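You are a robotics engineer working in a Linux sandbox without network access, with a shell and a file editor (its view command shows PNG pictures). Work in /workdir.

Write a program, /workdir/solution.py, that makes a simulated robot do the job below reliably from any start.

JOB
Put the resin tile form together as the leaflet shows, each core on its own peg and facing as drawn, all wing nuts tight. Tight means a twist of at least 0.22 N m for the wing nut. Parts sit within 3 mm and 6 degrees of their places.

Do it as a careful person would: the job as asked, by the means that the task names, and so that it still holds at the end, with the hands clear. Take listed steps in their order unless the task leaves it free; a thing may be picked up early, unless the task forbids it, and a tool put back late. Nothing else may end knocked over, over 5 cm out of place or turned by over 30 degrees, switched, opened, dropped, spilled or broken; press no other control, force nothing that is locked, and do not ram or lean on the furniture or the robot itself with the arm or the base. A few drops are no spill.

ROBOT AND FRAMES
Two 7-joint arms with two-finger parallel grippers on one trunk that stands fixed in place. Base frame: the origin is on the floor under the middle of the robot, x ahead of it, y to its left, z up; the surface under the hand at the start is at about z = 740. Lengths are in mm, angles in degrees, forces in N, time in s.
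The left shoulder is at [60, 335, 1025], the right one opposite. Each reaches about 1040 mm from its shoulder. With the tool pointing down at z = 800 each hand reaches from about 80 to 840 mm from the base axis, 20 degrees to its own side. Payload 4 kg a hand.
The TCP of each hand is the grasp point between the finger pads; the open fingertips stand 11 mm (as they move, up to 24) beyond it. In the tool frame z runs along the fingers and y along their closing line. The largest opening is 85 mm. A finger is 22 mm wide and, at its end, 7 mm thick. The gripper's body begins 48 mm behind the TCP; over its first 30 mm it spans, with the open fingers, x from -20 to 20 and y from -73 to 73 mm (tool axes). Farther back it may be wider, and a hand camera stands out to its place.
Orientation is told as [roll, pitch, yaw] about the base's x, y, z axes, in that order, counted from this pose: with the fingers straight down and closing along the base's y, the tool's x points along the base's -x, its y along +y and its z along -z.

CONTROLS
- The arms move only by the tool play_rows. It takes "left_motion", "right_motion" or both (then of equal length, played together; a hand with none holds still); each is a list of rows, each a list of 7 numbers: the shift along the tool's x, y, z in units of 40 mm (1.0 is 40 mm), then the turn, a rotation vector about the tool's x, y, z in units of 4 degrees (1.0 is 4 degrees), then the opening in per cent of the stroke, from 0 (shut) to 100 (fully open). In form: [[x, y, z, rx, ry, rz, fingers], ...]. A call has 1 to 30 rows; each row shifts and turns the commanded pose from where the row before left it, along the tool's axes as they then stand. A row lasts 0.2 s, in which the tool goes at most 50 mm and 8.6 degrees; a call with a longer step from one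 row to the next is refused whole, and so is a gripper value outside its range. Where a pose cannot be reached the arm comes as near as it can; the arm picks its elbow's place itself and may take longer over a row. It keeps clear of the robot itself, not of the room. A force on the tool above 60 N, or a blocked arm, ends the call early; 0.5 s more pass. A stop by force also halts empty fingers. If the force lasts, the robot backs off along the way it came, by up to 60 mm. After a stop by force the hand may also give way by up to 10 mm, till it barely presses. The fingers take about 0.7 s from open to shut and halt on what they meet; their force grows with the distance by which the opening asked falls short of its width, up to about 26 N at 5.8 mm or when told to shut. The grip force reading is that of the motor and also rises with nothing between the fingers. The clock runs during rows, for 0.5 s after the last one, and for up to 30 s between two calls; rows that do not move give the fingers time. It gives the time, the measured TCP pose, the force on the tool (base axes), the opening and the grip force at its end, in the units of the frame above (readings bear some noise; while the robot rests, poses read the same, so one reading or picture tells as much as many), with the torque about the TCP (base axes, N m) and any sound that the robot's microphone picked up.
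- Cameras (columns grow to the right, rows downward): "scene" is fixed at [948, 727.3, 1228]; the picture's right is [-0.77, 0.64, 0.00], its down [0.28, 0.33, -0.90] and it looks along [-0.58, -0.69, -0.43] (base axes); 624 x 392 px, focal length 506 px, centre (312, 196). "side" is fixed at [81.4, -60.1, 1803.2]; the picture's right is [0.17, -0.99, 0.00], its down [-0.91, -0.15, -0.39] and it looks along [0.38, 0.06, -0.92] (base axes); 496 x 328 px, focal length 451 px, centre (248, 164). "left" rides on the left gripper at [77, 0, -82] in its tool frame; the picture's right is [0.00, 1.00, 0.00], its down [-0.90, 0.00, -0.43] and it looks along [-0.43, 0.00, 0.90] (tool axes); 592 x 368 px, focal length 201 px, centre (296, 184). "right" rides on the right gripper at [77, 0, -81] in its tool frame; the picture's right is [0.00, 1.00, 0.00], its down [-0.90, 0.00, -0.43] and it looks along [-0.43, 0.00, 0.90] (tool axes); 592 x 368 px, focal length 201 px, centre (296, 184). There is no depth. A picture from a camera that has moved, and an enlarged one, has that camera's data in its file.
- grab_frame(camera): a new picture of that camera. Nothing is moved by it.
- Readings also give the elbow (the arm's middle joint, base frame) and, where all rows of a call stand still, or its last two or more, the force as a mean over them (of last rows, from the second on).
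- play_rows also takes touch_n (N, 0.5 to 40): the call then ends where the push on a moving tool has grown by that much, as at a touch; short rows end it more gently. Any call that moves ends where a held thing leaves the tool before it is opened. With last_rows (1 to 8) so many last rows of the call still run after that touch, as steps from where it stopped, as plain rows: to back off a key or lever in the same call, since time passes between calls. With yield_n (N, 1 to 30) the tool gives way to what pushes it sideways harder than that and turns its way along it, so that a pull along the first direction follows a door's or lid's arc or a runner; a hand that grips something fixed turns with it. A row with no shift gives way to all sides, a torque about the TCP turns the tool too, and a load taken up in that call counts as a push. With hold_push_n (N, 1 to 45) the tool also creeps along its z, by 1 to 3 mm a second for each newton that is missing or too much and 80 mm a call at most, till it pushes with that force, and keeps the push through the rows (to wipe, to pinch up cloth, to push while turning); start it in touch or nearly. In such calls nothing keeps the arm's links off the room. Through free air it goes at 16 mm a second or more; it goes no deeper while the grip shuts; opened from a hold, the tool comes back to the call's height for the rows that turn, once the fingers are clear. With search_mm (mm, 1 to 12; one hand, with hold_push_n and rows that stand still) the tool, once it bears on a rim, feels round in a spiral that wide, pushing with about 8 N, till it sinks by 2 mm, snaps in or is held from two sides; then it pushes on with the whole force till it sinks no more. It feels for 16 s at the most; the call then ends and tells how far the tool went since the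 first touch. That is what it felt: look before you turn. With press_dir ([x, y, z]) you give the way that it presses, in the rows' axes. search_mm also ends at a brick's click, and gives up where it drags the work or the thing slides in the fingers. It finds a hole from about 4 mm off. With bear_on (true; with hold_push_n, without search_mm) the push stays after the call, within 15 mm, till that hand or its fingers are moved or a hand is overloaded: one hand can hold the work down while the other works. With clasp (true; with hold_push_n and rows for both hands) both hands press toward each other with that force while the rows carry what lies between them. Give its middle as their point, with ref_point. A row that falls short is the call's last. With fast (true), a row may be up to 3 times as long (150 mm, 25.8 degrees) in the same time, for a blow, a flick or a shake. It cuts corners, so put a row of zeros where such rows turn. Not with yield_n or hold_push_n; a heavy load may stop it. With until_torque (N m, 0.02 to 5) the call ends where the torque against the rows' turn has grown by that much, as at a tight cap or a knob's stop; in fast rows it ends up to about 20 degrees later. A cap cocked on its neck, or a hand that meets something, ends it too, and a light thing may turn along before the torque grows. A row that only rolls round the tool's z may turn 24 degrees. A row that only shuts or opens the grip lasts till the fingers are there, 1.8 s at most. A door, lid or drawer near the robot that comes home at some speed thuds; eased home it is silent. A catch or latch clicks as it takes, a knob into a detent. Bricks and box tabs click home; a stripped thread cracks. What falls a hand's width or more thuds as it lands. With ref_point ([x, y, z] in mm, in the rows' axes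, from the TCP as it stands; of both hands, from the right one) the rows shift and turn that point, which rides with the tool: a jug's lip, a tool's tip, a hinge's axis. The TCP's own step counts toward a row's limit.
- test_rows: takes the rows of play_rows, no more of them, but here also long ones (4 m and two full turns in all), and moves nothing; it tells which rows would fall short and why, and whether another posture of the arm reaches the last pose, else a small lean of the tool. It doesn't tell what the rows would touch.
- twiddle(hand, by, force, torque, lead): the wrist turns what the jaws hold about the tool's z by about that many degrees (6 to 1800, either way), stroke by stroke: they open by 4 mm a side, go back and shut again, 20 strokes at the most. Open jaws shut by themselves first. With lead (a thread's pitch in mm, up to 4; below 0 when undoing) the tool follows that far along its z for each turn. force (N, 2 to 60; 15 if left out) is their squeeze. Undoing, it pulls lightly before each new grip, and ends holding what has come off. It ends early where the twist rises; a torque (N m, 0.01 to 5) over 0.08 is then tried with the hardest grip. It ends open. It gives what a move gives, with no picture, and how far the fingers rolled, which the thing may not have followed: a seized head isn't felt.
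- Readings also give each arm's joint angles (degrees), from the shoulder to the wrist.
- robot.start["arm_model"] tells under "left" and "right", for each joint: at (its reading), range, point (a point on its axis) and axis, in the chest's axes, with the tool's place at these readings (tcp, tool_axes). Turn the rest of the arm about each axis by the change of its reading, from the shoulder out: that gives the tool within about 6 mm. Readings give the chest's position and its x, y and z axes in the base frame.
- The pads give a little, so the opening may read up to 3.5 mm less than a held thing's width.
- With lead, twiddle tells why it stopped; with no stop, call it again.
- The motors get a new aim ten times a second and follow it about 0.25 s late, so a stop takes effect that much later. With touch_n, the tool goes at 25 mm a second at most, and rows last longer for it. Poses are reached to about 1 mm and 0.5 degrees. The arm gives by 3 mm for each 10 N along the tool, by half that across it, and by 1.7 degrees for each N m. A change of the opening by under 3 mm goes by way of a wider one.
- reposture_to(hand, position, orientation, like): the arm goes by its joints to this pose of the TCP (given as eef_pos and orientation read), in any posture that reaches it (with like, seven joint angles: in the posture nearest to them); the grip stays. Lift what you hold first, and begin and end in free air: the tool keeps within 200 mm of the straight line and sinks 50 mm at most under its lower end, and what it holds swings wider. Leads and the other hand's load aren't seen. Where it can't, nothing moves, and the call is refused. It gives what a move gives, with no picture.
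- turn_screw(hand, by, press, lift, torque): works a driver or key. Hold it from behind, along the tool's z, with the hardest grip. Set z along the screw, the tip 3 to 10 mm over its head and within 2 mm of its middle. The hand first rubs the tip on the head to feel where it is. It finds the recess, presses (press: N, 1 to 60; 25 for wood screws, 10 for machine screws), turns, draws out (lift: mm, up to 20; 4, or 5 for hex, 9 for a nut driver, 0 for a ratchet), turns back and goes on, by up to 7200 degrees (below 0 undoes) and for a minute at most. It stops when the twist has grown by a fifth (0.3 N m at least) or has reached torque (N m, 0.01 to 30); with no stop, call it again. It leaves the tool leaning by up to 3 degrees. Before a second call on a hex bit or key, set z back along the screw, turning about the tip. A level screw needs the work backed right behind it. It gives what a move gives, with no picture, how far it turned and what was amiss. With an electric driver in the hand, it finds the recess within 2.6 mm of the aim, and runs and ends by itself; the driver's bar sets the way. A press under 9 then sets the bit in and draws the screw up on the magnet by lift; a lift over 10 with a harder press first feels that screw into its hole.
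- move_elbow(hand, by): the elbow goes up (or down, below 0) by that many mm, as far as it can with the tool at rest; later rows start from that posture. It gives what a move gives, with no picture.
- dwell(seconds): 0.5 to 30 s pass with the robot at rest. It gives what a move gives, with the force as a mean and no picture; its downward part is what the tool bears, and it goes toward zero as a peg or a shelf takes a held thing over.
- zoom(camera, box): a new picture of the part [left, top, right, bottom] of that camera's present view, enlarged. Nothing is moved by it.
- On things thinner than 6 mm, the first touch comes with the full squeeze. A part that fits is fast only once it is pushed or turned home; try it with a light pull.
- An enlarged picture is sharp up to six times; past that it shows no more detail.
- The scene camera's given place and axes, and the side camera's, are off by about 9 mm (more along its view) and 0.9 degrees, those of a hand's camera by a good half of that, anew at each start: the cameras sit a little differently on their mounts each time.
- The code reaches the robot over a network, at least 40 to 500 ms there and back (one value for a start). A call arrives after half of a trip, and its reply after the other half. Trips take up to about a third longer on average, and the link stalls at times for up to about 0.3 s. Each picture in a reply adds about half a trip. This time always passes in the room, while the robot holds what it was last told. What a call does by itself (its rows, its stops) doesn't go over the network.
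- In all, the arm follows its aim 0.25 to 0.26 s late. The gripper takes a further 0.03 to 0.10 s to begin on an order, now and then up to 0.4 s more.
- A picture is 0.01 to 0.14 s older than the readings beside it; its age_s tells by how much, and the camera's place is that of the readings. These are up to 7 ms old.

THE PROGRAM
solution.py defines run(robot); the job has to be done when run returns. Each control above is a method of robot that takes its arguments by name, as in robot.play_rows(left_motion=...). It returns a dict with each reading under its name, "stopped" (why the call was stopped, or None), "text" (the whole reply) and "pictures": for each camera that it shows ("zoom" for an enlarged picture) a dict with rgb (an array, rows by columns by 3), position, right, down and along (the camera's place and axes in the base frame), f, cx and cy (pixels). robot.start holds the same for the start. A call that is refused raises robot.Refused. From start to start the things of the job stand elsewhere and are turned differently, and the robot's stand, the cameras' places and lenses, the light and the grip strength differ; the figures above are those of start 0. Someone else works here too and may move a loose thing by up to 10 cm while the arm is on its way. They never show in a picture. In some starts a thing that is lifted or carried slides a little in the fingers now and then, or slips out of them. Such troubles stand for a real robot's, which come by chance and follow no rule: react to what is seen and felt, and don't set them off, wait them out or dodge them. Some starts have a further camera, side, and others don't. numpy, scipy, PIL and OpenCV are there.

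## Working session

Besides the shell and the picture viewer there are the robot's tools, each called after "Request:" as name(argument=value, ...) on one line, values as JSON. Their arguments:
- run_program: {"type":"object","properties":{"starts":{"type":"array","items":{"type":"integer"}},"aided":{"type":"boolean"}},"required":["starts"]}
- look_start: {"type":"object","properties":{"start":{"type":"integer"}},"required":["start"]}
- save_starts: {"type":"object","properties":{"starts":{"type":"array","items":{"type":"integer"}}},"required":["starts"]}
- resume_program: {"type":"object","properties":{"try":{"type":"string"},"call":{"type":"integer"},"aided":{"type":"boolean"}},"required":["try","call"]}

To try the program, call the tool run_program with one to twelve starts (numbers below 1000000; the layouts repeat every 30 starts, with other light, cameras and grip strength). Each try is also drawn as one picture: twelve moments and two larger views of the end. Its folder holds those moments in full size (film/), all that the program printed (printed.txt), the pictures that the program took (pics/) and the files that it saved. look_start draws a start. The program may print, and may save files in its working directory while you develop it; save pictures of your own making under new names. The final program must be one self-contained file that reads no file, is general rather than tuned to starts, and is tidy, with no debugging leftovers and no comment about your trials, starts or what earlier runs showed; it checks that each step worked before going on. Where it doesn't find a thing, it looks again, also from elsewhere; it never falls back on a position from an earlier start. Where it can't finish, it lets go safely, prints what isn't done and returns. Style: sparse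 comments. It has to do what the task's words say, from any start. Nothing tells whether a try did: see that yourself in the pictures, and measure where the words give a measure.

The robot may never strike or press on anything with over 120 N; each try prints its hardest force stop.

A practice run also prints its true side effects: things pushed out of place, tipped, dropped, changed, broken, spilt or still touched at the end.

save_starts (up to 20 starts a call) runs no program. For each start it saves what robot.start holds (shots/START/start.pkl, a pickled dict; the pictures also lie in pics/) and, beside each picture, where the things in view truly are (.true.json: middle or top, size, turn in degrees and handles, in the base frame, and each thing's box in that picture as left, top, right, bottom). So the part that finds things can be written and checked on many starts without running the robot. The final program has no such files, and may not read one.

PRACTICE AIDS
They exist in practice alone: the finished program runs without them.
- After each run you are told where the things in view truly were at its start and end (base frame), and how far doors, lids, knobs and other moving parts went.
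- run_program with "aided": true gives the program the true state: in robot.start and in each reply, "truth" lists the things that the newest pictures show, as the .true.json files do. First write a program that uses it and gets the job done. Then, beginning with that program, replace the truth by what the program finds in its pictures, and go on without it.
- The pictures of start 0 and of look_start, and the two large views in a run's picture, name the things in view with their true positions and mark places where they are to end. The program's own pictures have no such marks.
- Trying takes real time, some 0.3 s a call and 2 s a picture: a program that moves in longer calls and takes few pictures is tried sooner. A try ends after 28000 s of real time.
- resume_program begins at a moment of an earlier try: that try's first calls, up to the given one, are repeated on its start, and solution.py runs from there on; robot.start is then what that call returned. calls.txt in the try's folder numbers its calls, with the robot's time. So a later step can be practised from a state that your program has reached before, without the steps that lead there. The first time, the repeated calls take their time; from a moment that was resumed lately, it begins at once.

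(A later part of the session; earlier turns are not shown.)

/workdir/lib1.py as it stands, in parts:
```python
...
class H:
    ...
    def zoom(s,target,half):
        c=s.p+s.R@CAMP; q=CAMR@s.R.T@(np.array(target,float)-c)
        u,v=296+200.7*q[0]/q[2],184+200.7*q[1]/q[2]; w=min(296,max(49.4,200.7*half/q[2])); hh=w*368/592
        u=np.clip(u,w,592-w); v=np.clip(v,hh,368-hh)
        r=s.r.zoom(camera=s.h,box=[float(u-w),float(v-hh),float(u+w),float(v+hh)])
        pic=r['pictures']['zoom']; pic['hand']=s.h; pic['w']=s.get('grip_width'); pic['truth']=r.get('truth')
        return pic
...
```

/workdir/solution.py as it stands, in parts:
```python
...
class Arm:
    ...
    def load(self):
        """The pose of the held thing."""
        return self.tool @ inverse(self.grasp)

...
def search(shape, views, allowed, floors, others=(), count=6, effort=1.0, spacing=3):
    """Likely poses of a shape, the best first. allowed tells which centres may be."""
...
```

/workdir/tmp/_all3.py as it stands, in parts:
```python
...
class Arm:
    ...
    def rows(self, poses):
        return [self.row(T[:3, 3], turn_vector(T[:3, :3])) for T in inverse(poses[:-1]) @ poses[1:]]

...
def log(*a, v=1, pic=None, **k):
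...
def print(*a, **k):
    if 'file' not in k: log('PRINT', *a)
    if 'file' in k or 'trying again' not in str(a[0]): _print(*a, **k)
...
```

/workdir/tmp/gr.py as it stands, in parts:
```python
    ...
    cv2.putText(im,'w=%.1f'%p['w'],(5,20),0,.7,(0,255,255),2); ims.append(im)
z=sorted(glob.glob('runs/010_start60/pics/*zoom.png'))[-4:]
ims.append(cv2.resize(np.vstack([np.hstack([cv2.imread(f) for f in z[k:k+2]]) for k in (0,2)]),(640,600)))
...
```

Request:
run_program(starts=[150,152,153,155,157,159,163,168,170,174,177,178])

```text
start 150: the program ran to its end; ended at 2086 s after 1108 calls; force stops 0; side effects: none; picture: runs/025_start150/film.png
truly, at the start (base frame, mm): floor liner middle [442.0, 315.0, 766.0], turned 0.0 degrees; grooved wall middle [442.0, 195.0, 772.0], turned 0.0 degrees; clamp bar middle [354.0, 425.0, 758.0], turned 61.0 degrees; grooved wall middle [442.0, 247.0, 772.0], turned 0.0 degrees; clamp bar middle [620.0, 294.0, 745.0], turned 6.0 degrees; divider middle [537.0, -205.0, 768.0], turned -90.0 degrees; divider middle [537.0, -247.0, 768.0], turned -90.0 degrees; divider middle [537.0, -289.0, 768.0], turned -90.0 degrees; divider middle [537.0, -331.0, 768.0], turned -90.0 degrees; divider middle [537.0, -373.0, 768.0], turned -90.0 degrees; red triangle core middle [424.0, -456.0, 760.0], turned 162.0 degrees; green round core middle [590.0, 37.0, 775.0], turned -147.0 degrees; yellow diamond core middle [620.0, -302.0, 760.0], turned 128.0 degrees; blue cross core middle [306.0, -271.0, 775.0], turned -19.0 degrees; wing nut middle [325.0, -457.0, 749.0], turned -52.0 degrees; wing nut middle [525.0, -439.0, 746.0], turned -152.0 degrees
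truly, at the end (base frame, mm): floor liner middle [461.0, 0.0, 774.0], turned -90.0 degrees; grooved wall middle [498.0, 0.0, 787.0], turned 90.0 degrees; clamp bar middle [462.0, -117.0, 809.0], turned 90.0 degrees; grooved wall middle [424.0, -1.0, 787.0], turned -90.0 degrees; clamp bar middle [462.0, 117.0, 809.0], turned -90.0 degrees; divider middle [461.0, 99.0, 791.0], turned -89.0 degrees; divider middle [459.0, 49.0, 791.0], turned 90.0 degrees; divider middle [462.0, -1.0, 791.0], turned -89.0 degrees; divider middle [462.0, -51.0, 791.0], turned -89.0 degrees; divider middle [463.0, -101.0, 791.0], turned -88.0 degrees; red triangle core middle [460.0, 71.0, 798.0], turned -90.0 degrees; green round core middle [461.0, 25.0, 798.0], turned 91.0 degrees; yellow diamond core middle [461.0, -25.0, 798.0], turned 180.0 degrees; blue cross core middle [460.0, -76.0, 798.0], turned -1.0 degrees; wing nut middle [425.0, -118.0, 823.0], turned 52.0 degrees; wing nut middle [497.0, -118.0, 823.0], turned -12.0 degrees
The form is put together and the wing nuts are tight.

start 152: the program ran to its end; ended at 1814 s after 1024 calls; force stops 0; side effects: none; picture: runs/025_start152/film.png
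truly, at the start (base frame, mm): floor liner middle [492.0, 365.0, 766.0], turned 0.0 degrees; grooved wall middle [492.0, 245.0, 772.0], turned 0.0 degrees; clamp bar middle [486.0, 473.0, 759.0], turned -159.0 degrees; grooved wall middle [379.0, 73.0, 772.0], turned -81.0 degrees; clamp bar middle [610.0, 525.0, 745.0], turned 49.0 degrees; divider middle [587.0, -155.0, 768.0], turned -90.0 degrees; divider middle [587.0, -197.0, 768.0], turned -90.0 degrees; divider middle [587.0, -239.0, 768.0], turned -90.0 degrees; divider middle [587.0, -281.0, 768.0], turned -90.0 degrees; divider middle [587.0, -323.0, 768.0], turned -90.0 degrees; red triangle core middle [627.0, -27.0, 775.0], turned 39.0 degrees; green round core middle [356.0, -119.0, 775.0], turned 179.0 degrees; yellow diamond core middle [424.0, -245.0, 775.0], turned -166.0 degrees; blue cross core middle [350.0, -369.0, 775.0], turned 144.0 degrees; wing nut middle [315.0, -228.0, 746.0], turned 105.0 degrees; wing nut middle [458.0, -439.0, 749.0], turned 98.0 degrees
truly, at the end (base frame, mm): floor liner middle [511.0, 51.0, 774.0], turned -90.0 degrees; grooved wall middle [475.0, 50.0, 787.0], turned -90.0 degrees; clamp bar middle [513.0, 167.0, 809.0], turned -90.0 degrees; grooved wall middle [548.0, 49.0, 787.0], turned 90.0 degrees; clamp bar middle [510.0, -67.0, 809.0], turned 89.0 degrees; divider middle [511.0, 149.0, 791.0], turned 90.0 degrees; divider middle [510.0, 99.0, 791.0], turned 89.0 degrees; divider middle [511.0, 49.0, 791.0], turned 89.0 degrees; divider middle [511.0, -1.0, 791.0], turned 89.0 degrees; divider middle [511.0, -51.0, 791.0], turned 89.0 degrees; red triangle core middle [511.0, 123.0, 798.0], turned -90.0 degrees; green round core middle [512.0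, 74.0, 798.0], turned 1.0 degrees; yellow diamond core middle [511.0, 24.0, 798.0], turned 180.0 degrees; blue cross core middle [511.0, -26.0, 798.0], turned 90.0 degrees; wing nut middle [548.0, 167.0, 823.0], turned -36.0 degrees; wing nut middle [475.0, -67.0, 823.0], turned -132.0 degrees
yellow core: it seems to have been moved; trying again
wing nut: stopped in row 4 (right hand): the held thing left the tool; the commanded pose is now the measured one; trying again
The form is put together and the wing nuts are tight.

start 153: the program ran to its end; ended at 1864 s after 1045 calls; force stops 0; side effects: none; picture: runs/025_start153/film.png
truly, at the start (base frame, mm): floor liner middle [542.0, 315.0, 766.0], turned 0.0 degrees; grooved wall middle [542.0, 195.0, 772.0], turned 0.0 degrees; clamp bar middle [632.0, 459.0, 745.0], turned 107.0 degrees; grooved wall middle [542.0, 247.0, 772.0], turned 0.0 degrees; clamp bar middle [488.0, 405.0, 760.0], turned -105.0 degrees; divider middle [637.0, -205.0, 768.0], turned -90.0 degrees; divider middle [637.0, -247.0, 768.0], turned -90.0 degrees; divider middle [637.0, -289.0, 768.0], turned -90.0 degrees; divider middle [637.0, -331.0, 768.0], turned -90.0 degrees; divider middle [637.0, -373.0, 768.0], turned -90.0 degrees; red triangle core middle [715.0, -38.0, 760.0], turned -108.0 degrees; green round core middle [650.0, -468.0, 760.0], turned 176.0 degrees; yellow diamond core middle [572.0, -350.0, 775.0], turned 77.0 degrees; blue cross core middle [421.0, -231.0, 775.0], turned 97.0 degrees; wing nut middle [728.0, -291.0, 749.0], turned 50.0 degrees; wing nut middle [372.0, -331.0, 749.0], turned 66.0 degrees
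truly, at the end (base frame, mm): floor liner middle [562.0, -1.0, 774.0], turned -90.0 degrees; grooved wall middle [599.0, -1.0, 787.0], turned 90.0 degrees; clamp bar middle [562.0, -117.0, 809.0], turned 89.0 degrees; grooved wall middle [526.0, 0.0, 787.0], turned -91.0 degrees; clamp bar middle [564.0, 116.0, 809.0], turned -91.0 degrees; divider middle [565.0, 99.0, 791.0], turned 90.0 degrees; divider middle [564.0, 49.0, 791.0], turned 90.0 degrees; divider middle [563.0, -1.0, 791.0], turned -91.0 degrees; divider middle [563.0, -51.0, 791.0], turned -91.0 degrees; divider middle [563.0, -101.0, 791.0], turned -91.0 degrees; red triangle core middle [562.0, 72.0, 798.0], turned -90.0 degrees; green round core middle [562.0, 25.0, 798.0], turned -89.0 degrees; yellow diamond core middle [562.0, -25.0, 798.0], turned 89.0 degrees; blue cross core middle [561.0, -76.0, 798.0], turned 0.0 degrees; wing nut middle [525.0, -117.0, 823.0], turned 19.0 degrees; wing nut middle [597.0, -118.0, 823.0], turned 21.0 degrees
green core: stopped in row 7 (right hand): the held thing left the tool; the commanded pose is now the measured one; trying again
green core: stopped in row 30 (right hand): the held thing left the tool; the commanded pose is now the measured one; trying again
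The form is put together and the wing nuts are tight.

start 155: the program ran to its end; ended at 2363 s after 1205 calls; force stops 0; side effects: none; picture: runs/025_start155/film.png
truly, at the start (base frame, mm): floor liner middle [642.0, 265.0, 766.0], turned 0.0 degrees; grooved wall middle [642.0, 145.0, 772.0], turned 0.0 degrees; clamp bar middle [517.0, 48.0, 760.0], turned -24.0 degrees; grooved wall middle [642.0, 197.0, 772.0], turned 0.0 degrees; clamp bar middle [681.0, 379.0, 756.0], turned 111.0 degrees; divider middle [737.0, -255.0, 768.0], turned -90.0 degrees; divider middle [737.0, -297.0, 768.0], turned -90.0 degrees; divider middle [737.0, -339.0, 768.0], turned -90.0 degrees; divider middle [737.0, -381.0, 768.0], turned -90.0 degrees; divider middle [737.0, -423.0, 768.0], turned -90.0 degrees; red triangle core middle [768.0, -213.0, 775.0], turned 57.0 degrees; green round core middle [506.0, -38.0, 775.0], turned 75.0 degrees; yellow diamond core middle [499.0, -509.0, 760.0], turned -82.0 degrees; blue cross core middle [800.0, -136.0, 775.0], turned -21.0 degrees; wing nut middle [813.0, -411.0, 752.0], turned 27.0 degrees; wing nut middle [572.0, -254.0, 764.0], turned -73.0 degrees
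truly, at the end (base frame, mm): floor liner middle [661.0, -48.0, 774.0], turned 90.0 degrees; grooved wall middle [697.0, -49.0, 787.0], turned 90.0 degrees; clamp bar middle [661.0, 69.0, 809.0], turned 90.0 degrees; grooved wall middle [625.0, -48.0, 787.0], turned -90.0 degrees; clamp bar middle [661.0, -166.0, 809.0], turned 90.0 degrees; divider middle [662.0, 52.0, 791.0], turned -91.0 degrees; divider middle [660.0, 2.0, 791.0], turned -91.0 degrees; divider middle [661.0, -48.0, 791.0], turned -91.0 degrees; divider middle [661.0, -98.0, 791.0], turned -91.0 degrees; divider middle [661.0, -148.0, 791.0], turned -91.0 degrees; red triangle core middle [661.0, 23.0, 798.0], turned -90.0 degrees; green round core middle [661.0, -23.0, 798.0], turned -179.0 degrees; yellow diamond core middle [661.0, -73.0, 798.0], turned 90.0 degrees; blue cross core middle [660.0, -123.0, 798.0], turned 90.0 degrees; wing nut middle [697.0, -165.0, 823.0], turned -12.0 degrees; wing nut middle [625.0, 69.0, 823.0], turned -36.0 degrees
blue core: it seems to have been moved; trying again
The form is put together and the wing nuts are tight.

start 157: the program ran to its end; ended at 2023 s after 1245 calls; force stops 0; side effects: none; picture: runs/025_start157/film.png
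truly, at the start (base frame, mm): floor liner middle [492.0, 315.0, 766.0], turned 0.0 degrees; grooved wall middle [540.0, 182.0, 772.0], turned -5.0 degrees; clamp bar middle [676.0, 318.0, 753.0], turned -20.0 degrees; grooved wall middle [556.0, 453.0, 757.0], turned 167.0 degrees; clamp bar middle [342.0, 313.0, 760.0], turned -178.0 degrees; divider middle [587.0, -205.0, 768.0], turned -90.0 degrees; divider middle [587.0, -247.0, 768.0], turned -90.0 degrees; divider middle [587.0, -289.0, 768.0], turned -90.0 degrees; divider middle [587.0, -331.0, 768.0], turned -90.0 degrees; divider middle [587.0, -373.0, 768.0], turned -90.0 degrees; red triangle core middle [417.0, -454.0, 760.0], turned -119.0 degrees; green round core middle [668.0, 25.0, 760.0], turned -160.0 degrees; yellow diamond core middle [354.0, -433.0, 760.0], turned 39.0 degrees; blue cross core middle [440.0, -239.0, 775.0], turned -32.0 degrees; wing nut middle [516.0, -258.0, 764.0], turned -3.0 degrees; wing nut middle [635.0, -154.0, 764.0], turned -170.0 degrees
truly, at the end (base frame, mm): floor liner middle [513.0, -2.0, 774.0], turned -90.0 degrees; grooved wall middle [550.0, -1.0, 787.0], turned 90.0 degrees; clamp bar middle [513.0, 116.0, 809.0], turned 90.0 degrees; grooved wall middle [477.0, -2.0, 787.0], turned -90.0 degrees; clamp bar middle [513.0, -117.0, 809.0], turned 90.0 degrees; divider middle [514.0, 99.0, 791.0], turned 90.0 degrees; divider middle [514.0, 49.0, 791.0], turned -90.0 degrees; divider middle [513.0, -1.0, 791.0], turned 90.0 degrees; divider middle [513.0, -51.0, 791.0], turned 90.0 degrees; divider middle [514.0, -101.0, 791.0], turned 90.0 degrees; red triangle core middle [512.0, 72.0, 798.0], turned -90.0 degrees; green round core middle [513.0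, 24.0, 798.0], turned 1.0 degrees; yellow diamond core middle [512.0, -25.0, 798.0], turned 90.0 degrees; blue cross core middle [513.0, -75.0, 798.0], turned -1.0 degrees; wing nut middle [477.0, 116.0, 823.0], turned 79.0 degrees; wing nut middle [549.0, 116.0, 823.0], turned 64.0 degrees
liner: stopped in row 30 (left hand): the held thing left the tool; the commanded pose is now the measured one; trying again
wall: stopped in row 30 (right hand): the held thing left the tool; the commanded pose is now the measured one; trying again
clamp bar: the left hand finds no way; trying again
clamp bar: the left hand finds no way; trying again
clamp bar: the left hand finds no way; trying again
clamp bar: the left hand finds no way; trying again
wing nut: it seems to have been moved; trying again
The form is put together and the wing nuts are tight.

start 159: the program ran to its end; ended at 1807 s after 1025 calls; force stops 0; side effects: none; picture: runs/025_start159/film.png
truly, at the start (base frame, mm): floor liner middle [542.0, 415.0, 766.0], turned 0.0 degrees; grooved wall middle [670.0, 109.0, 772.0], turned -97.0 degrees; clamp bar middle [455.0, 572.0, 745.0], turned 55.0 degrees; grooved wall middle [542.0, 347.0, 772.0], turned 0.0 degrees; clamp bar middle [651.0, 525.0, 759.0], turned 171.0 degrees; divider middle [637.0, -105.0, 768.0], turned -90.0 degrees; divider middle [637.0, -147.0, 768.0], turned -90.0 degrees; divider middle [637.0, -189.0, 768.0], turned -90.0 degrees; divider middle [637.0, -231.0, 768.0], turned -90.0 degrees; divider middle [637.0, -273.0, 768.0], turned -90.0 degrees; red triangle core middle [527.0, -115.0, 775.0], turned -35.0 degrees; green round core middle [383.0, 121.0, 775.0], turned 70.0 degrees; yellow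 diamond core middle [471.0, -342.0, 760.0], turned 123.0 degrees; blue cross core middle [408.0, -78.0, 775.0], turned 78.0 degrees; wing nut middle [722.0, -266.0, 749.0], turned 151.0 degrees; wing nut middle [592.0, -312.0, 764.0], turned -65.0 degrees
truly, at the end (base frame, mm): floor liner middle [562.0, 100.0, 774.0], turned -90.0 degrees; grooved wall middle [599.0, 101.0, 787.0], turned 90.0 degrees; clamp bar middle [562.0, -17.0, 809.0], turned 90.0 degrees; grooved wall middle [525.0, 101.0, 787.0], turned -90.0 degrees; clamp bar middle [563.0, 218.0, 809.0], turned 90.0 degrees; divider middle [564.0, 200.0, 791.0], turned -90.0 degrees; divider middle [563.0, 151.0, 791.0], turned -90.0 degrees; divider middle [562.0, 101.0, 791.0], turned 90.0 degrees; divider middle [563.0, 50.0, 791.0], turned -90.0 degrees; divider middle [562.0, 0.0, 791.0], turned -90.0 degrees; red triangle core middle [563.0, 172.0, 798.0], turned -90.0 degrees; green round core middle [562.0, 126.0, 798.0], turned 1.0 degrees; yellow diamond core middle [562.0, 75.0, 798.0], turned 89.0 degrees; blue cross core middle [562.0, 25.0, 798.0], turned 0.0 degrees; wing nut middle [527.0, 218.0, 823.0], turned -160.0 degrees; wing nut middle [525.0, -16.0, 823.0], turned 170.0 degrees
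The form is put together and the wing nuts are tight.

start 163: the program ran to its end; ended at 1814 s after 977 calls; force stops 0; side effects: none; picture: runs/025_start163/film.png
truly, at the start (base frame, mm): floor liner middle [492.0, 265.0, 766.0], turned 0.0 degrees; grooved wall middle [492.0, 145.0, 772.0], turned 0.0 degrees; clamp bar middle [439.0, 374.0, 759.0], turned -23.0 degrees; grooved wall middle [492.0, 197.0, 772.0], turned 0.0 degrees; clamp bar middle [612.0, 354.0, 760.0], turned 51.0 degrees; divider middle [587.0, -255.0, 768.0], turned -90.0 degrees; divider middle [587.0, -297.0, 768.0], turned -90.0 degrees; divider middle [587.0, -339.0, 768.0], turned -90.0 degrees; divider middle [587.0, -381.0, 768.0], turned -90.0 degrees; divider middle [587.0, -423.0, 768.0], turned -90.0 degrees; red triangle core middle [537.0, -505.0, 760.0], turned 174.0 degrees; green round core middle [379.0, 7.0, 775.0], turned -77.0 degrees; yellow diamond core middle [407.0, -156.0, 775.0], turned -52.0 degrees; blue cross core middle [424.0, 10.0, 775.0], turned -5.0 degrees; wing nut middle [317.0, -153.0, 751.0], turned -9.0 degrees; wing nut middle [475.0, -337.0, 764.0], turned 109.0 degrees
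truly, at the end (base frame, mm): floor liner middle [510.0, -51.0, 774.0], turned -90.0 degrees; grooved wall middle [547.0, -51.0, 787.0], turned 90.0 degrees; clamp bar middle [510.0, -168.0, 809.0], turned 89.0 degrees; grooved wall middle [474.0, -52.0, 787.0], turned -90.0 degrees; clamp bar middle [510.0, 65.0, 809.0], turned -90.0 degrees; divider middle [511.0, 49.0, 791.0], turned -90.0 degrees; divider middle [511.0, -1.0, 791.0], turned -90.0 degrees; divider middle [510.0, -51.0, 791.0], turned -90.0 degrees; divider middle [509.0, -101.0, 791.0], turned -90.0 degrees; divider middle [509.0, -152.0, 791.0], turned -89.0 degrees; red triangle core middle [510.0, 20.0, 798.0], turned -90.0 degrees; green round core middle [510.0, -26.0, 798.0], turned -180.0 degrees; yellow diamond core middle [511.0, -76.0, 798.0], turned 89.0 degrees; blue cross core middle [510.0, -127.0, 798.0], turned 0.0 degrees; wing nut middle [547.0, 66.0, 823.0], turned 120.0 degrees; wing nut middle [547.0, -168.0, 823.0], turned -156.0 degrees
liner: stopped in row 8 (left hand): the held thing left the tool; the commanded pose is now the measured one; trying again
The form is put together and the wing nuts are tight.

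start 168: the program ran to its end; ended at 1646 s after 992 calls; force stops 0; side effects: none; picture: runs/025_start168/film.png
truly, at the start (base frame, mm): floor liner middle [542.0, 265.0, 766.0], turned 0.0 degrees; grooved wall middle [511.0, 142.0, 772.0], turned -177.0 degrees; clamp bar middle [429.0, 421.0, 745.0], turned 20.0 degrees; grooved wall middle [542.0, 197.0, 772.0], turned 0.0 degrees; clamp bar middle [568.0, 373.0, 759.0], turned -29.0 degrees; divider middle [637.0, -255.0, 768.0], turned -90.0 degrees; divider middle [637.0, -297.0, 768.0], turned -90.0 degrees; divider middle [637.0, -339.0, 768.0], turned -90.0 degrees; divider middle [637.0, -381.0, 768.0], turned -90.0 degrees; divider middle [637.0, -423.0, 768.0], turned -90.0 degrees; red triangle core middle [502.0, -517.0, 760.0], turned 31.0 degrees; green round core middle [427.0, -322.0, 775.0], turned -146.0 degrees; yellow diamond core middle [359.0, -316.0, 760.0], turned -45.0 degrees; blue cross core middle [731.0, -321.0, 760.0], turned -112.0 degrees; wing nut middle [371.0, -489.0, 749.0], turned 95.0 degrees; wing nut middle [369.0, -432.0, 749.0], turned 119.0 degrees
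truly, at the end (base frame, mm): floor liner middle [561.0, -50.0, 774.0], turned -90.0 degrees; grooved wall middle [598.0, -51.0, 787.0], turned 90.0 degrees; clamp bar middle [561.0, -167.0, 809.0], turned -90.0 degrees; grooved wall middle [524.0, -50.0, 787.0], turned -90.0 degrees; clamp bar middle [562.0, 65.0, 809.0], turned 90.0 degrees; divider middle [561.0, 49.0, 791.0], turned -90.0 degrees; divider middle [561.0, -1.0, 791.0], turned -90.0 degrees; divider middle [559.0, -50.0, 791.0], turned -91.0 degrees; divider middle [560.0, -101.0, 791.0], turned -90.0 degrees; divider middle [560.0, -151.0, 791.0], turned -90.0 degrees; red triangle core middle [561.0, 21.0, 798.0], turned -91.0 degrees; green round core middle [561.0, -26.0, 798.0], turned -89.0 degrees; yellow diamond core middle [560.0, -77.0, 798.0], turned 0.0 degrees; blue cross core middle [561.0, -126.0, 798.0], turned -90.0 degrees; wing nut middle [525.0, -168.0, 823.0], turned 112.0 degrees; wing nut middle [525.0, 66.0, 823.0], turned 79.0 degrees
blue core: stopped in row 25 (right hand): the held thing left the tool; the commanded pose is now the measured one; trying again
The form is put together and the wing nuts are tight.

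start 170: the program ran to its end; ended at 1809 s after 1079 calls; force stops 0; side effects: none; picture: runs/025_start170/film.png
truly, at the start (base frame, mm): floor liner middle [542.0, 265.0, 766.0], turned 0.0 degrees; grooved wall middle [575.0, 138.0, 772.0], turned 4.0 degrees; clamp bar middle [466.0, 397.0, 755.0], turned -2.0 degrees; grooved wall middle [542.0, 197.0, 772.0], turned 0.0 degrees; clamp bar middle [688.0, 354.0, 760.0], turned -124.0 degrees; divider middle [637.0, -255.0, 768.0], turned -90.0 degrees; divider middle [637.0, -297.0, 768.0], turned -90.0 degrees; divider middle [637.0, -339.0, 768.0], turned -90.0 degrees; divider middle [637.0, -381.0, 768.0], turned -90.0 degrees; divider middle [637.0, -423.0, 768.0], turned -90.0 degrees; red triangle core middle [673.0, -192.0, 775.0], turned 68.0 degrees; green round core middle [424.0, -151.0, 775.0], turned 76.0 degrees; yellow diamond core middle [486.0, -226.0, 775.0], turned 170.0 degrees; blue cross core middle [458.0, -55.0, 775.0], turned -64.0 degrees; wing nut middle [508.0, -370.0, 764.0], turned 78.0 degrees; wing nut middle [648.0, -483.0, 749.0], turned -141.0 degrees
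truly, at the end (base frame, mm): floor liner middle [561.0, -48.0, 774.0], turned -90.0 degrees; grooved wall middle [598.0, -48.0, 787.0], turned 90.0 degrees; clamp bar middle [560.0, -165.0, 809.0], turned -90.0 degrees; grooved wall middle [525.0, -48.0, 787.0], turned -90.0 degrees; clamp bar middle [563.0, 69.0, 809.0], turned -90.0 degrees; divider middle [561.0, 51.0, 791.0], turned -90.0 degrees; divider middle [561.0, 1.0, 791.0], turned -90.0 degrees; divider middle [561.0, -49.0, 791.0], turned -90.0 degrees; divider middle [561.0, -99.0, 791.0], turned -90.0 degrees; divider middle [563.0, -148.0, 791.0], turned -90.0 degrees; red triangle core middle [563.0, 23.0, 798.0], turned -91.0 degrees; green round core middle [561.0, -23.0, 798.0], turned 91.0 degrees; yellow diamond core middle [561.0, -73.0, 798.0], turned 90.0 degrees; blue cross core middle [561.0, -123.0, 798.0], turned 90.0 degrees; wing nut middle [598.0, 68.0, 823.0], turned -157.0 degrees; wing nut middle [597.0, -166.0, 823.0], turned -96.0 degrees
yellow core: it seems to have been moved; trying again
The form is put together and the wing nuts are tight.

start 174: the program ran to its end; ended at 1774 s after 1095 calls; force stops 0; side effects: none; picture: runs/025_start174/film.png
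truly, at the start (base frame, mm): floor liner middle [592.0, 215.0, 766.0], turned 0.0 degrees; grooved wall middle [592.0, 95.0, 772.0], turned 0.0 degrees; clamp bar middle [497.0, -36.0, 760.0], turned 145.0 degrees; grooved wall middle [592.0, 147.0, 772.0], turned 0.0 degrees; clamp bar middle [770.0, 258.0, 756.0], turned -126.0 degrees; divider middle [687.0, -305.0, 768.0], turned -90.0 degrees; divider middle [687.0, -347.0, 768.0], turned -90.0 degrees; divider middle [687.0, -389.0, 768.0], turned -90.0 degrees; divider middle [687.0, -431.0, 768.0], turned -90.0 degrees; divider middle [687.0, -473.0, 768.0], turned -90.0 degrees; red triangle core middle [472.0, -210.0, 775.0], turned -149.0 degrees; green round core middle [590.0, -578.0, 760.0], turned -171.0 degrees; yellow diamond core middle [487.0, -356.0, 775.0], turned 63.0 degrees; blue cross core middle [565.0, -438.0, 775.0], turned 96.0 degrees; wing nut middle [441.0, -266.0, 764.0], turned 103.0 degrees; wing nut middle [733.0, -273.0, 764.0], turned -31.0 degrees
truly, at the end (base frame, mm): floor liner middle [613.0, -98.0, 774.0], turned 90.0 degrees; grooved wall middle [650.0, -99.0, 787.0], turned 90.0 degrees; clamp bar middle [613.0, 18.0, 809.0], turned -90.0 degrees; grooved wall middle [577.0, -98.0, 787.0], turned -90.0 degrees; clamp bar middle [613.0, -216.0, 809.0], turned -91.0 degrees; divider middle [615.0, 1.0, 791.0], turned -90.0 degrees; divider middle [614.0, -49.0, 791.0], turned -91.0 degrees; divider middle [614.0, -99.0, 791.0], turned -91.0 degrees; divider middle [614.0, -148.0, 791.0], turned -91.0 degrees; divider middle [614.0, -199.0, 791.0], turned -91.0 degrees; red triangle core middle [613.0, -26.0, 798.0], turned -91.0 degrees; green round core middle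 [613.0, -73.0, 798.0], turned 1.0 degrees; yellow diamond core middle [613.0, -123.0, 798.0], turned 89.0 degrees; blue cross core middle [613.0, -173.0, 798.0], turned -90.0 degrees; wing nut middle [577.0, 18.0, 823.0], turned -129.0 degrees; wing nut middle [649.0, 18.0, 823.0], turned -92.0 degrees
The form is put together and the wing nuts are tight.

start 177: the program ran to its end; ended at 2044 s after 1240 calls; force stops 0; side effects: none; picture: runs/025_start177/film.png
truly, at the start (base frame, mm): floor liner middle [492.0, 265.0, 766.0], turned 0.0 degrees; grooved wall middle [492.0, 145.0, 772.0], turned 0.0 degrees; clamp bar middle [499.0, 397.0, 745.0], turned 90.0 degrees; grooved wall middle [351.0, -31.0, 772.0], turned -102.0 degrees; clamp bar middle [660.0, 218.0, 757.0], turned -22.0 degrees; divider middle [587.0, -255.0, 768.0], turned -90.0 degrees; divider middle [587.0, -297.0, 768.0], turned -90.0 degrees; divider middle [587.0, -339.0, 768.0], turned -90.0 degrees; divider middle [587.0, -381.0, 768.0], turned -90.0 degrees; divider middle [587.0, -423.0, 768.0], turned -90.0 degrees; red triangle core middle [698.0, -164.0, 748.0], turned 79.0 degrees; green round core middle [601.0, -28.0, 775.0], turned -79.0 degrees; yellow diamond core middle [479.0, -515.0, 760.0], turned -56.0 degrees; blue cross core middle [565.0, -461.0, 775.0], turned 96.0 degrees; wing nut middle [625.0, -201.0, 764.0], turned -91.0 degrees; wing nut middle [439.0, -392.0, 764.0], turned 119.0 degrees
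truly, at the end (base frame, mm): floor liner middle [513.0, -50.0, 774.0], turned -90.0 degrees; grooved wall middle [476.0, -49.0, 787.0], turned -90.0 degrees; clamp bar middle [512.0, -167.0, 809.0], turned -90.0 degrees; grooved wall middle [549.0, -51.0, 787.0], turned 90.0 degrees; clamp bar middle [513.0, 67.0, 809.0], turned -90.0 degrees; divider middle [514.0, 50.0, 791.0], turned 90.0 degrees; divider middle [513.0, 0.0, 791.0], turned -91.0 degrees; divider middle [513.0, -50.0, 791.0], turned 90.0 degrees; divider middle [512.0, -100.0, 791.0], turned 89.0 degrees; divider middle [514.0, -150.0, 791.0], turned -91.0 degrees; red triangle core middle [513.0, 22.0, 798.0], turned -90.0 degrees; green round core middle [513.0, -25.0, 798.0], turned 2.0 degrees; yellow diamond core middle [513.0, -75.0, 798.0], turned -179.0 degrees; blue cross core middle [513.0, -125.0, 798.0], turned -180.0 degrees; wing nut middle [548.0, 67.0, 823.0], turned -161.0 degrees; wing nut middle [548.0, -167.0, 823.0], turned 28.0 degrees
divider: stopped in row 24 (right hand): the held thing left the tool; the commanded pose is now the measured one; trying again
red core: stopped in row 8 (left hand): the held thing left the tool; the commanded pose is now the measured one; trying again
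The form is put together and the wing nuts are tight.

start 178: the program ran to its end; ended at 1927 s after 1054 calls; force stops 0; side effects: none; picture: runs/025_start178/film.png
truly, at the start (base frame, mm): floor liner middle [542.0, 265.0, 766.0], turned 0.0 degrees; grooved wall middle [542.0, 145.0, 772.0], turned 0.0 degrees; clamp bar middle [428.0, 425.0, 745.0], turned -143.0 degrees; grooved wall middle [542.0, 197.0, 772.0], turned 0.0 degrees; clamp bar middle [621.0, 381.0, 751.0], turned 89.0 degrees; divider middle [637.0, -255.0, 768.0], turned -90.0 degrees; divider middle [637.0, -297.0, 768.0], turned -90.0 degrees; divider middle [637.0, -339.0, 768.0], turned -90.0 degrees; divider middle [637.0, -381.0, 768.0], turned -90.0 degrees; divider middle [637.0, -423.0, 768.0], turned -90.0 degrees; red triangle core middle [730.0, -329.0, 748.0], turned 96.0 degrees; green round core middle [361.0, -340.0, 760.0], turned -100.0 degrees; yellow diamond core middle [468.0, -171.0, 775.0], turned -114.0 degrees; blue cross core middle [422.0, -515.0, 755.0], turned -169.0 degrees; wing nut middle [392.0, -168.0, 764.0], turned -78.0 degrees; wing nut middle [654.0, -457.0, 764.0], turned -168.0 degrees
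truly, at the end (base frame, mm): floor liner middle [561.0, -50.0, 774.0], turned -90.0 degrees; grooved wall middle [598.0, -50.0, 787.0], turned 89.0 degrees; clamp bar middle [560.0, -167.0, 809.0], turned 90.0 degrees; grooved wall middle [525.0, -49.0, 787.0], turned -90.0 degrees; clamp bar middle [562.0, 68.0, 809.0], turned 90.0 degrees; divider middle [563.0, 50.0, 791.0], turned -92.0 degrees; divider middle [561.0, 1.0, 791.0], turned -92.0 degrees; divider middle [561.0, -50.0, 791.0], turned -91.0 degrees; divider middle [562.0, -99.0, 791.0], turned -91.0 degrees; divider middle [561.0, -149.0, 791.0], turned -92.0 degrees; red triangle core middle [563.0, 23.0, 798.0], turned -91.0 degrees; green round core middle [562.0, -25.0, 798.0], turned 1.0 degrees; yellow diamond core middle [561.0, -74.0, 798.0], turned -91.0 degrees; blue cross core middle [560.0, -124.0, 798.0], turned 180.0 degrees; wing nut middle [527.0, 67.0, 823.0], turned -126.0 degrees; wing nut middle [525.0, -167.0, 823.0], turned 176.0 degrees
The form is put together and the wing nuts are tight.
```

```bash
cd /workdir; ls runs/025_start178 runs/025_start178/film; ls runs/025_start178/pics | wc -l; tail -32 runs/025_start178/calls.txt | cut -c1-260
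```

```text
runs/025_start178:
calls.txt
film
film.png
pics
printed.txt
solution.py

runs/025_start178/film:
00_0s.png
01_53s.png
02_110s.png
03_192s.png
04_312s.png
05_484s.png
06_670s.png
07_873s.png
08_1079s.png
09_1329s.png
10_1642s.png
11_1927s.png
380
1023 1863.9 s play_rows
1024 1867.4 s play_rows
1025 1868.5 s play_rows
1026 1869.8 s play_rows
1027 1873.1 s play_rows
1028 1874.9 s play_rows
1029 1878.3 s play_rows
1030 1879.4 s play_rows
1031 1880.7 s play_rows
1032 1883.9 s play_rows
1033 1885.2 s play_rows
1034 1888.5 s play_rows
1035 1889.7 s play_rows
1036 1891.0 s play_rows
1037 1894.3 s play_rows
1038 1895.7 s play_rows
1039 1899.1 s play_rows
1040 1900.4 s play_rows
1041 1903.0 s play_rows
1042 1911.3 s play_rows
1043 1912.5 s play_rows
1044 1913.8 s play_rows
1045 1914.8 s play_rows
1046 1916.5 s play_rows
1047 1916.8 s test_rows
1048 1918.9 s play_rows
1049 1919.1 s zoom
1050 1919.6 s test_rows
1051 1922.7 s play_rows
1052 1922.9 s zoom
1053 1923.8 s test_rows
1054 1927.2 s play_rows
```

View /workdir/runs/025_start178/film.png

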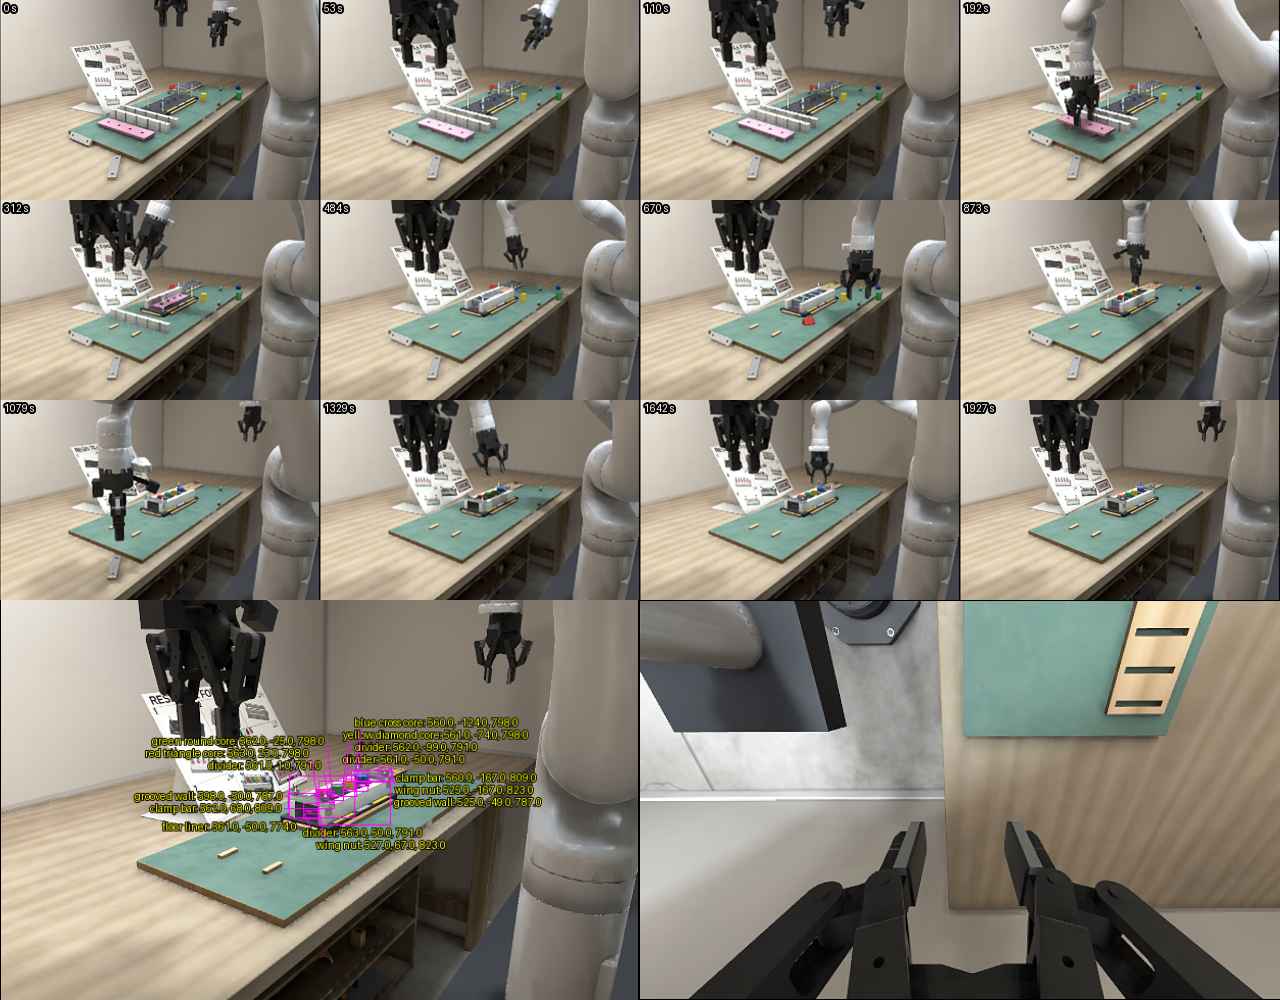

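```bash
cd /workdir; ls runs/025_start178/pics | sed -n '1,10p;376,380p' | tr '\n' ' '; grep -c zoom runs/025_start178/calls.txt
cat > tmp/nuts.py <<'E'
import sys,glob,cv2,numpy as np,json
batch=sys.argv[1]; rows=[]; leaf=[]
for run in sorted(glob.glob(f'/workdir/runs/{batch}_start*')):
    calls=[l.split() for l in open(run+'/calls.txt') if l[0].isdigit()]
    pics=sorted(glob.glob(run+'/pics/*zoom.png')); nz=sum(c[3]=='zoom' for c in calls)
    z=0; streak=0; pending=False; chosen=[]; lens=[]
    for c in calls:
        if c[3]=='play_rows': streak+=1
        else:
            if streak>=25: pending=True; lens.append(streak)
            streak=0
        if c[3]=='zoom':
            if pending: chosen.append(z); pending=False
            z+=1
    print(run[-3:],nz,len(pics),lens)
    ims=[]
    for k in chosen:
        im=cv2.imread(pics[k-nz+len(pics)]); h,w=im.shape[:2]; im=cv2.resize(im[:,w//2-h//2:w//2+h//2],(190,190))
        cv2.putText(im,run[-3:],(3,14),0,.5,(0,255,255),1); ims.append(im)
    rows.append(np.hstack((ims+[ims[0]*0]*4)[:4]))
cv2.imwrite('/workdir/tmp/nuts.png',np.vstack([np.hstack(rows[i:i+2]) for i in range(0,len(rows),2)]))
E
python tmp/nuts.py 025
```

```text
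000_left.json 000_left.png 000_right.json 000_right.png 000_scene.json 000_scene.png 000_side.json 000_side.png 006_zoom.json 006_zoom.png 931_zoom.png 939_zoom.json 939_zoom.png 946_zoom.json 946_zoom.png 186
150 190 190 [68, 103, 66, 67]
152 184 184 [66, 66, 64, 67]
153 187 187 [66, 66, 66, 66]
155 225 225 [64, 65, 64, 64]
157 246 246 [68, 76, 64, 65]
159 186 186 [64, 64, 65, 65]
163 180 180 [62, 65, 65, 63]
168 178 178 [64, 64, 63, 63]
170 206 206 [66, 66, 65, 64]
174 202 202 [64, 64, 64, 64]
177 228 228 [64, 64, 64, 64]
178 186 186 [65, 64, 65, 65]
```

```bash
cd /workdir; sed -i "s|pics=sorted(glob.glob(run+'/pics/\*zoom.png'))|pics=sorted(glob.glob(run+'/pics/*zoom.png'),key=lambda p:int(p.split('/')[-1].split('_')[0]))|" tmp/nuts.py; grep -c "key=lambda" tmp/nuts.py; python tmp/nuts.py 025 >/dev/null
```

```text
1
```

View /workdir/tmp/nuts.png

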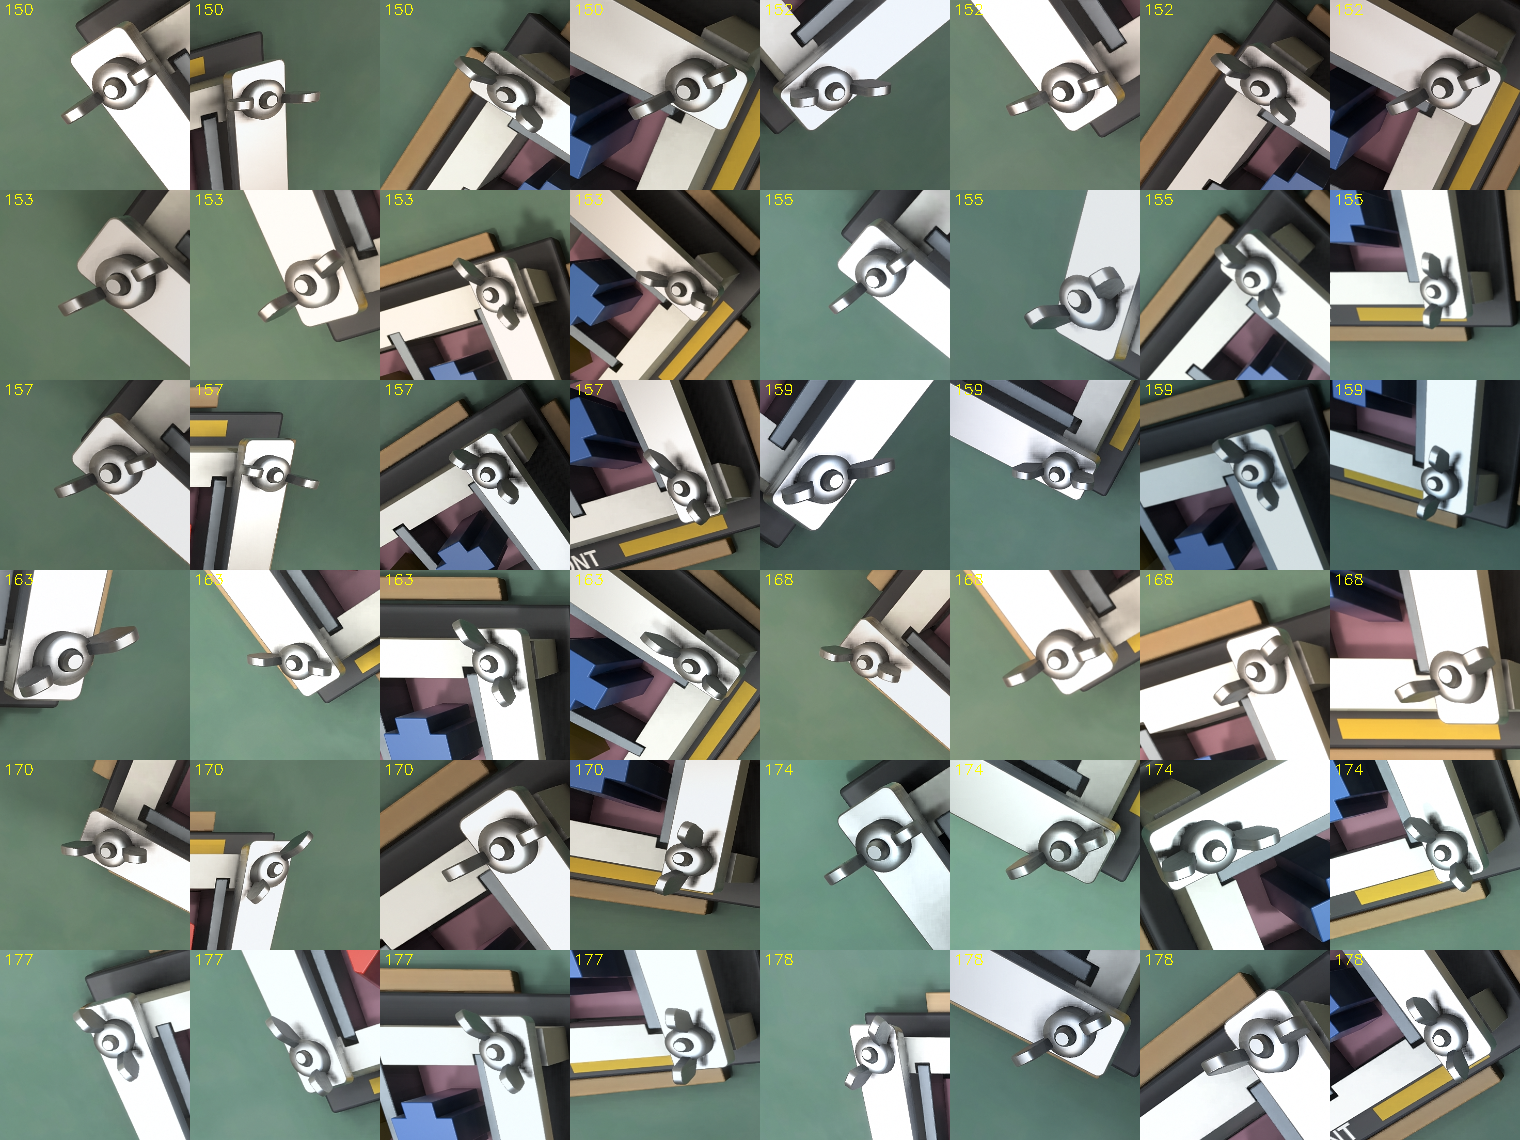

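```bash
cd /workdir; cat > tmp/leaf.py <<'E'
import sys,glob,cv2,numpy as np,json
batch=sys.argv[1]; rows=[]
for run in sorted(glob.glob(f'/workdir/runs/{batch}_start*')):
    calls=[l.split() for l in open(run+'/calls.txt') if l[0].isdigit()]
    pics=sorted(glob.glob(run+'/pics/*zoom.png'),key=lambda p:int(p.split('/')[-1].split('_')[0]))
    z=streak=0
    for c in calls:
        streak=streak+1 if c[3]=='play_rows' else 0
        if streak>=25: break
        z+=c[3]=='zoom'
    def f(p):
        d=json.load(open(p[:-3]+'json')); return d.get('f') or d.get('focal_px') or d
    def colours(p):
        h=cv2.cvtColor(cv2.imread(p),cv2.COLOR_BGR2HSV); s=h[...,1]>120
        return min((s&((h[...,0]<7)|(h[...,0]>174))).sum(),(s&(abs(h[...,0].astype(int)-108)<10)).sum())
    k=next(k for k in range(z-1,0,-1) if f(pics[k])<520 and colours(pics[k])>400)
    ims=[cv2.resize(cv2.imread(pics[j]),(296,184),interpolation=cv2.INTER_AREA) for j in (2,k)]
    cv2.putText(ims[0],run[-3:],(3,14),0,.5,(0,0,255),1); rows.append(np.hstack(ims))
cv2.imwrite('/workdir/tmp/leaf.png',np.vstack([np.hstack(rows[i:i+3]) for i in range(0,len(rows),3)]))
E
python tmp/leaf.py 025
diff <(sed -n '/def tighten/,/def steps/p' src_023/h_job.py) <(sed -n '/def tighten/,/def steps/p' src/h_job.py) && echo same tightening code
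python - <<'E'
import glob,re
out=[]
for f in sorted(glob.glob('/workdir/runs/023_*/log.txt')):
    peak=[]
    for l in open(f):
        if ' slow ' in l:
            m=re.search(r'(True|False) (\S+) F\[.*T\[\S+ \S+ (\S+)\]',l); peak.append(float(m[3])-float(m[2]))
        if ' nut True' in l: out.append(max(peak)); peak=[]
print(len(out),'nuts; final twist min/max',round(min(out),2),round(max(out),2))
E
cat runs/025_*/printed.txt | grep -c "left the tool"; grep -l "left the tool" runs/025_*/printed.txt | wc -l; md5sum solution.py runs/025_start150/solution.py
```

```text
same tightening code
44 nuts; final twist min/max -0.07 0.14
9
6
dbfad963659ad809da18e14d718710fb  solution.py
dbfad963659ad809da18e14d718710fb  runs/025_start150/solution.py
```

View /workdir/tmp/leaf.png

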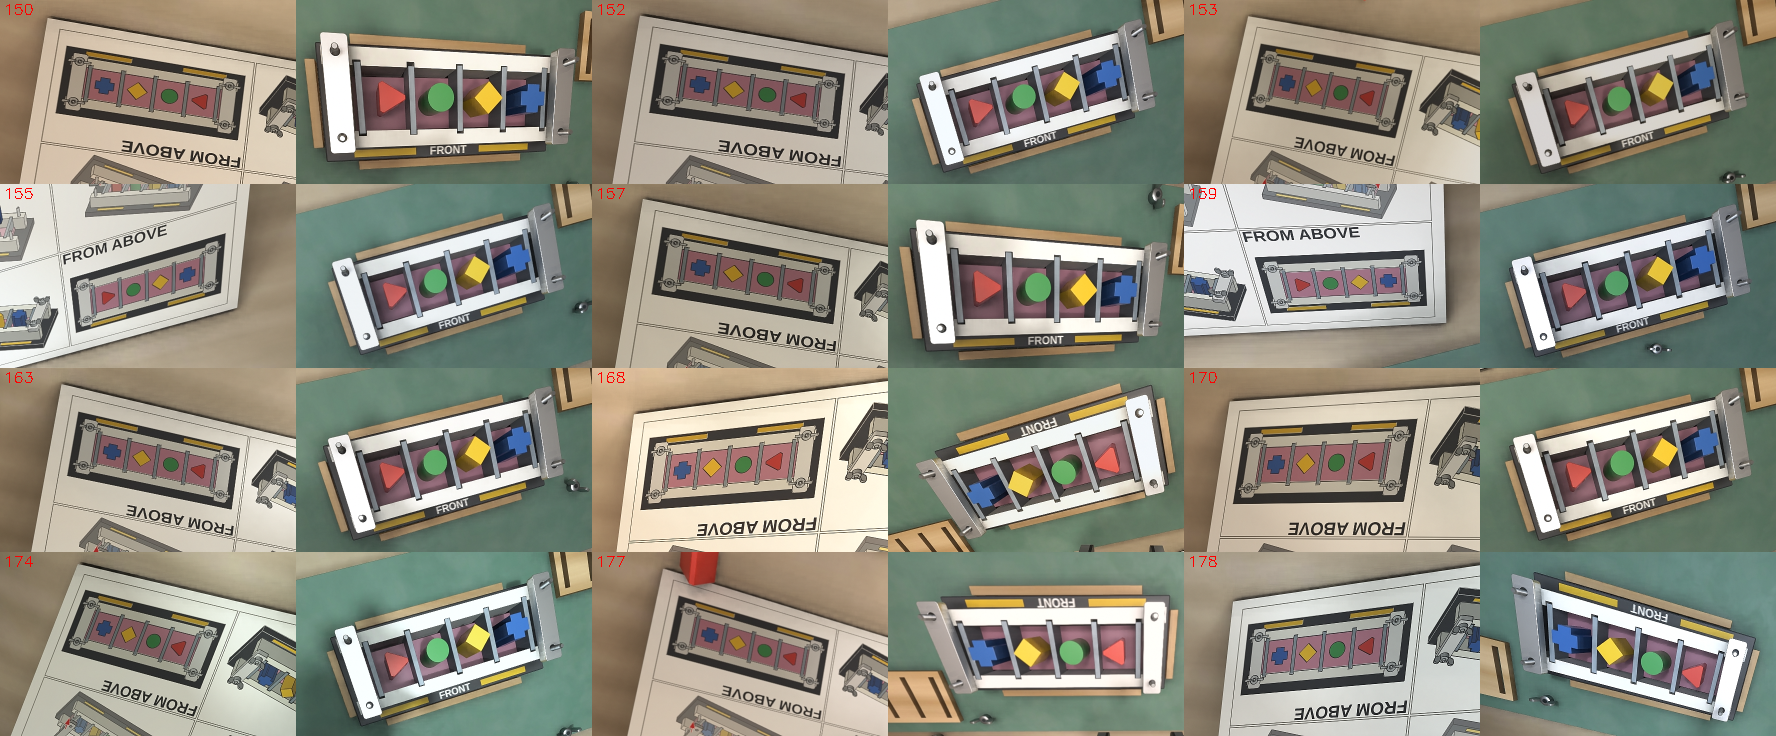

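```bash
cd /workdir; grep -B14 " nut True" runs/023_start121/log.txt | grep -E "slow|torque grew|stroke|nut True" | cut -c1-230 | head -24; echo; grep -h "torque grew" runs/023_*/log.txt | sed -E 's/.*(torque grew[^;]*).*/\1/' | sort | uniq -c | sort -rn | head -20
```

```text
1503 nut True [0.3 0.4 0.3]^[-0.0 -0.0]175.5
1790 nut True [0.1 0.5 -0.5]^[0.4 -0.0]-159.2
2002 nut True [-0.2 0.7 0.3]^[-0.0 -0.0]-91.9
2208 nut True [0.0 0.4 0.3]^[-0.0 -0.0]-156.6

    149 torque grew by the amount asked
```

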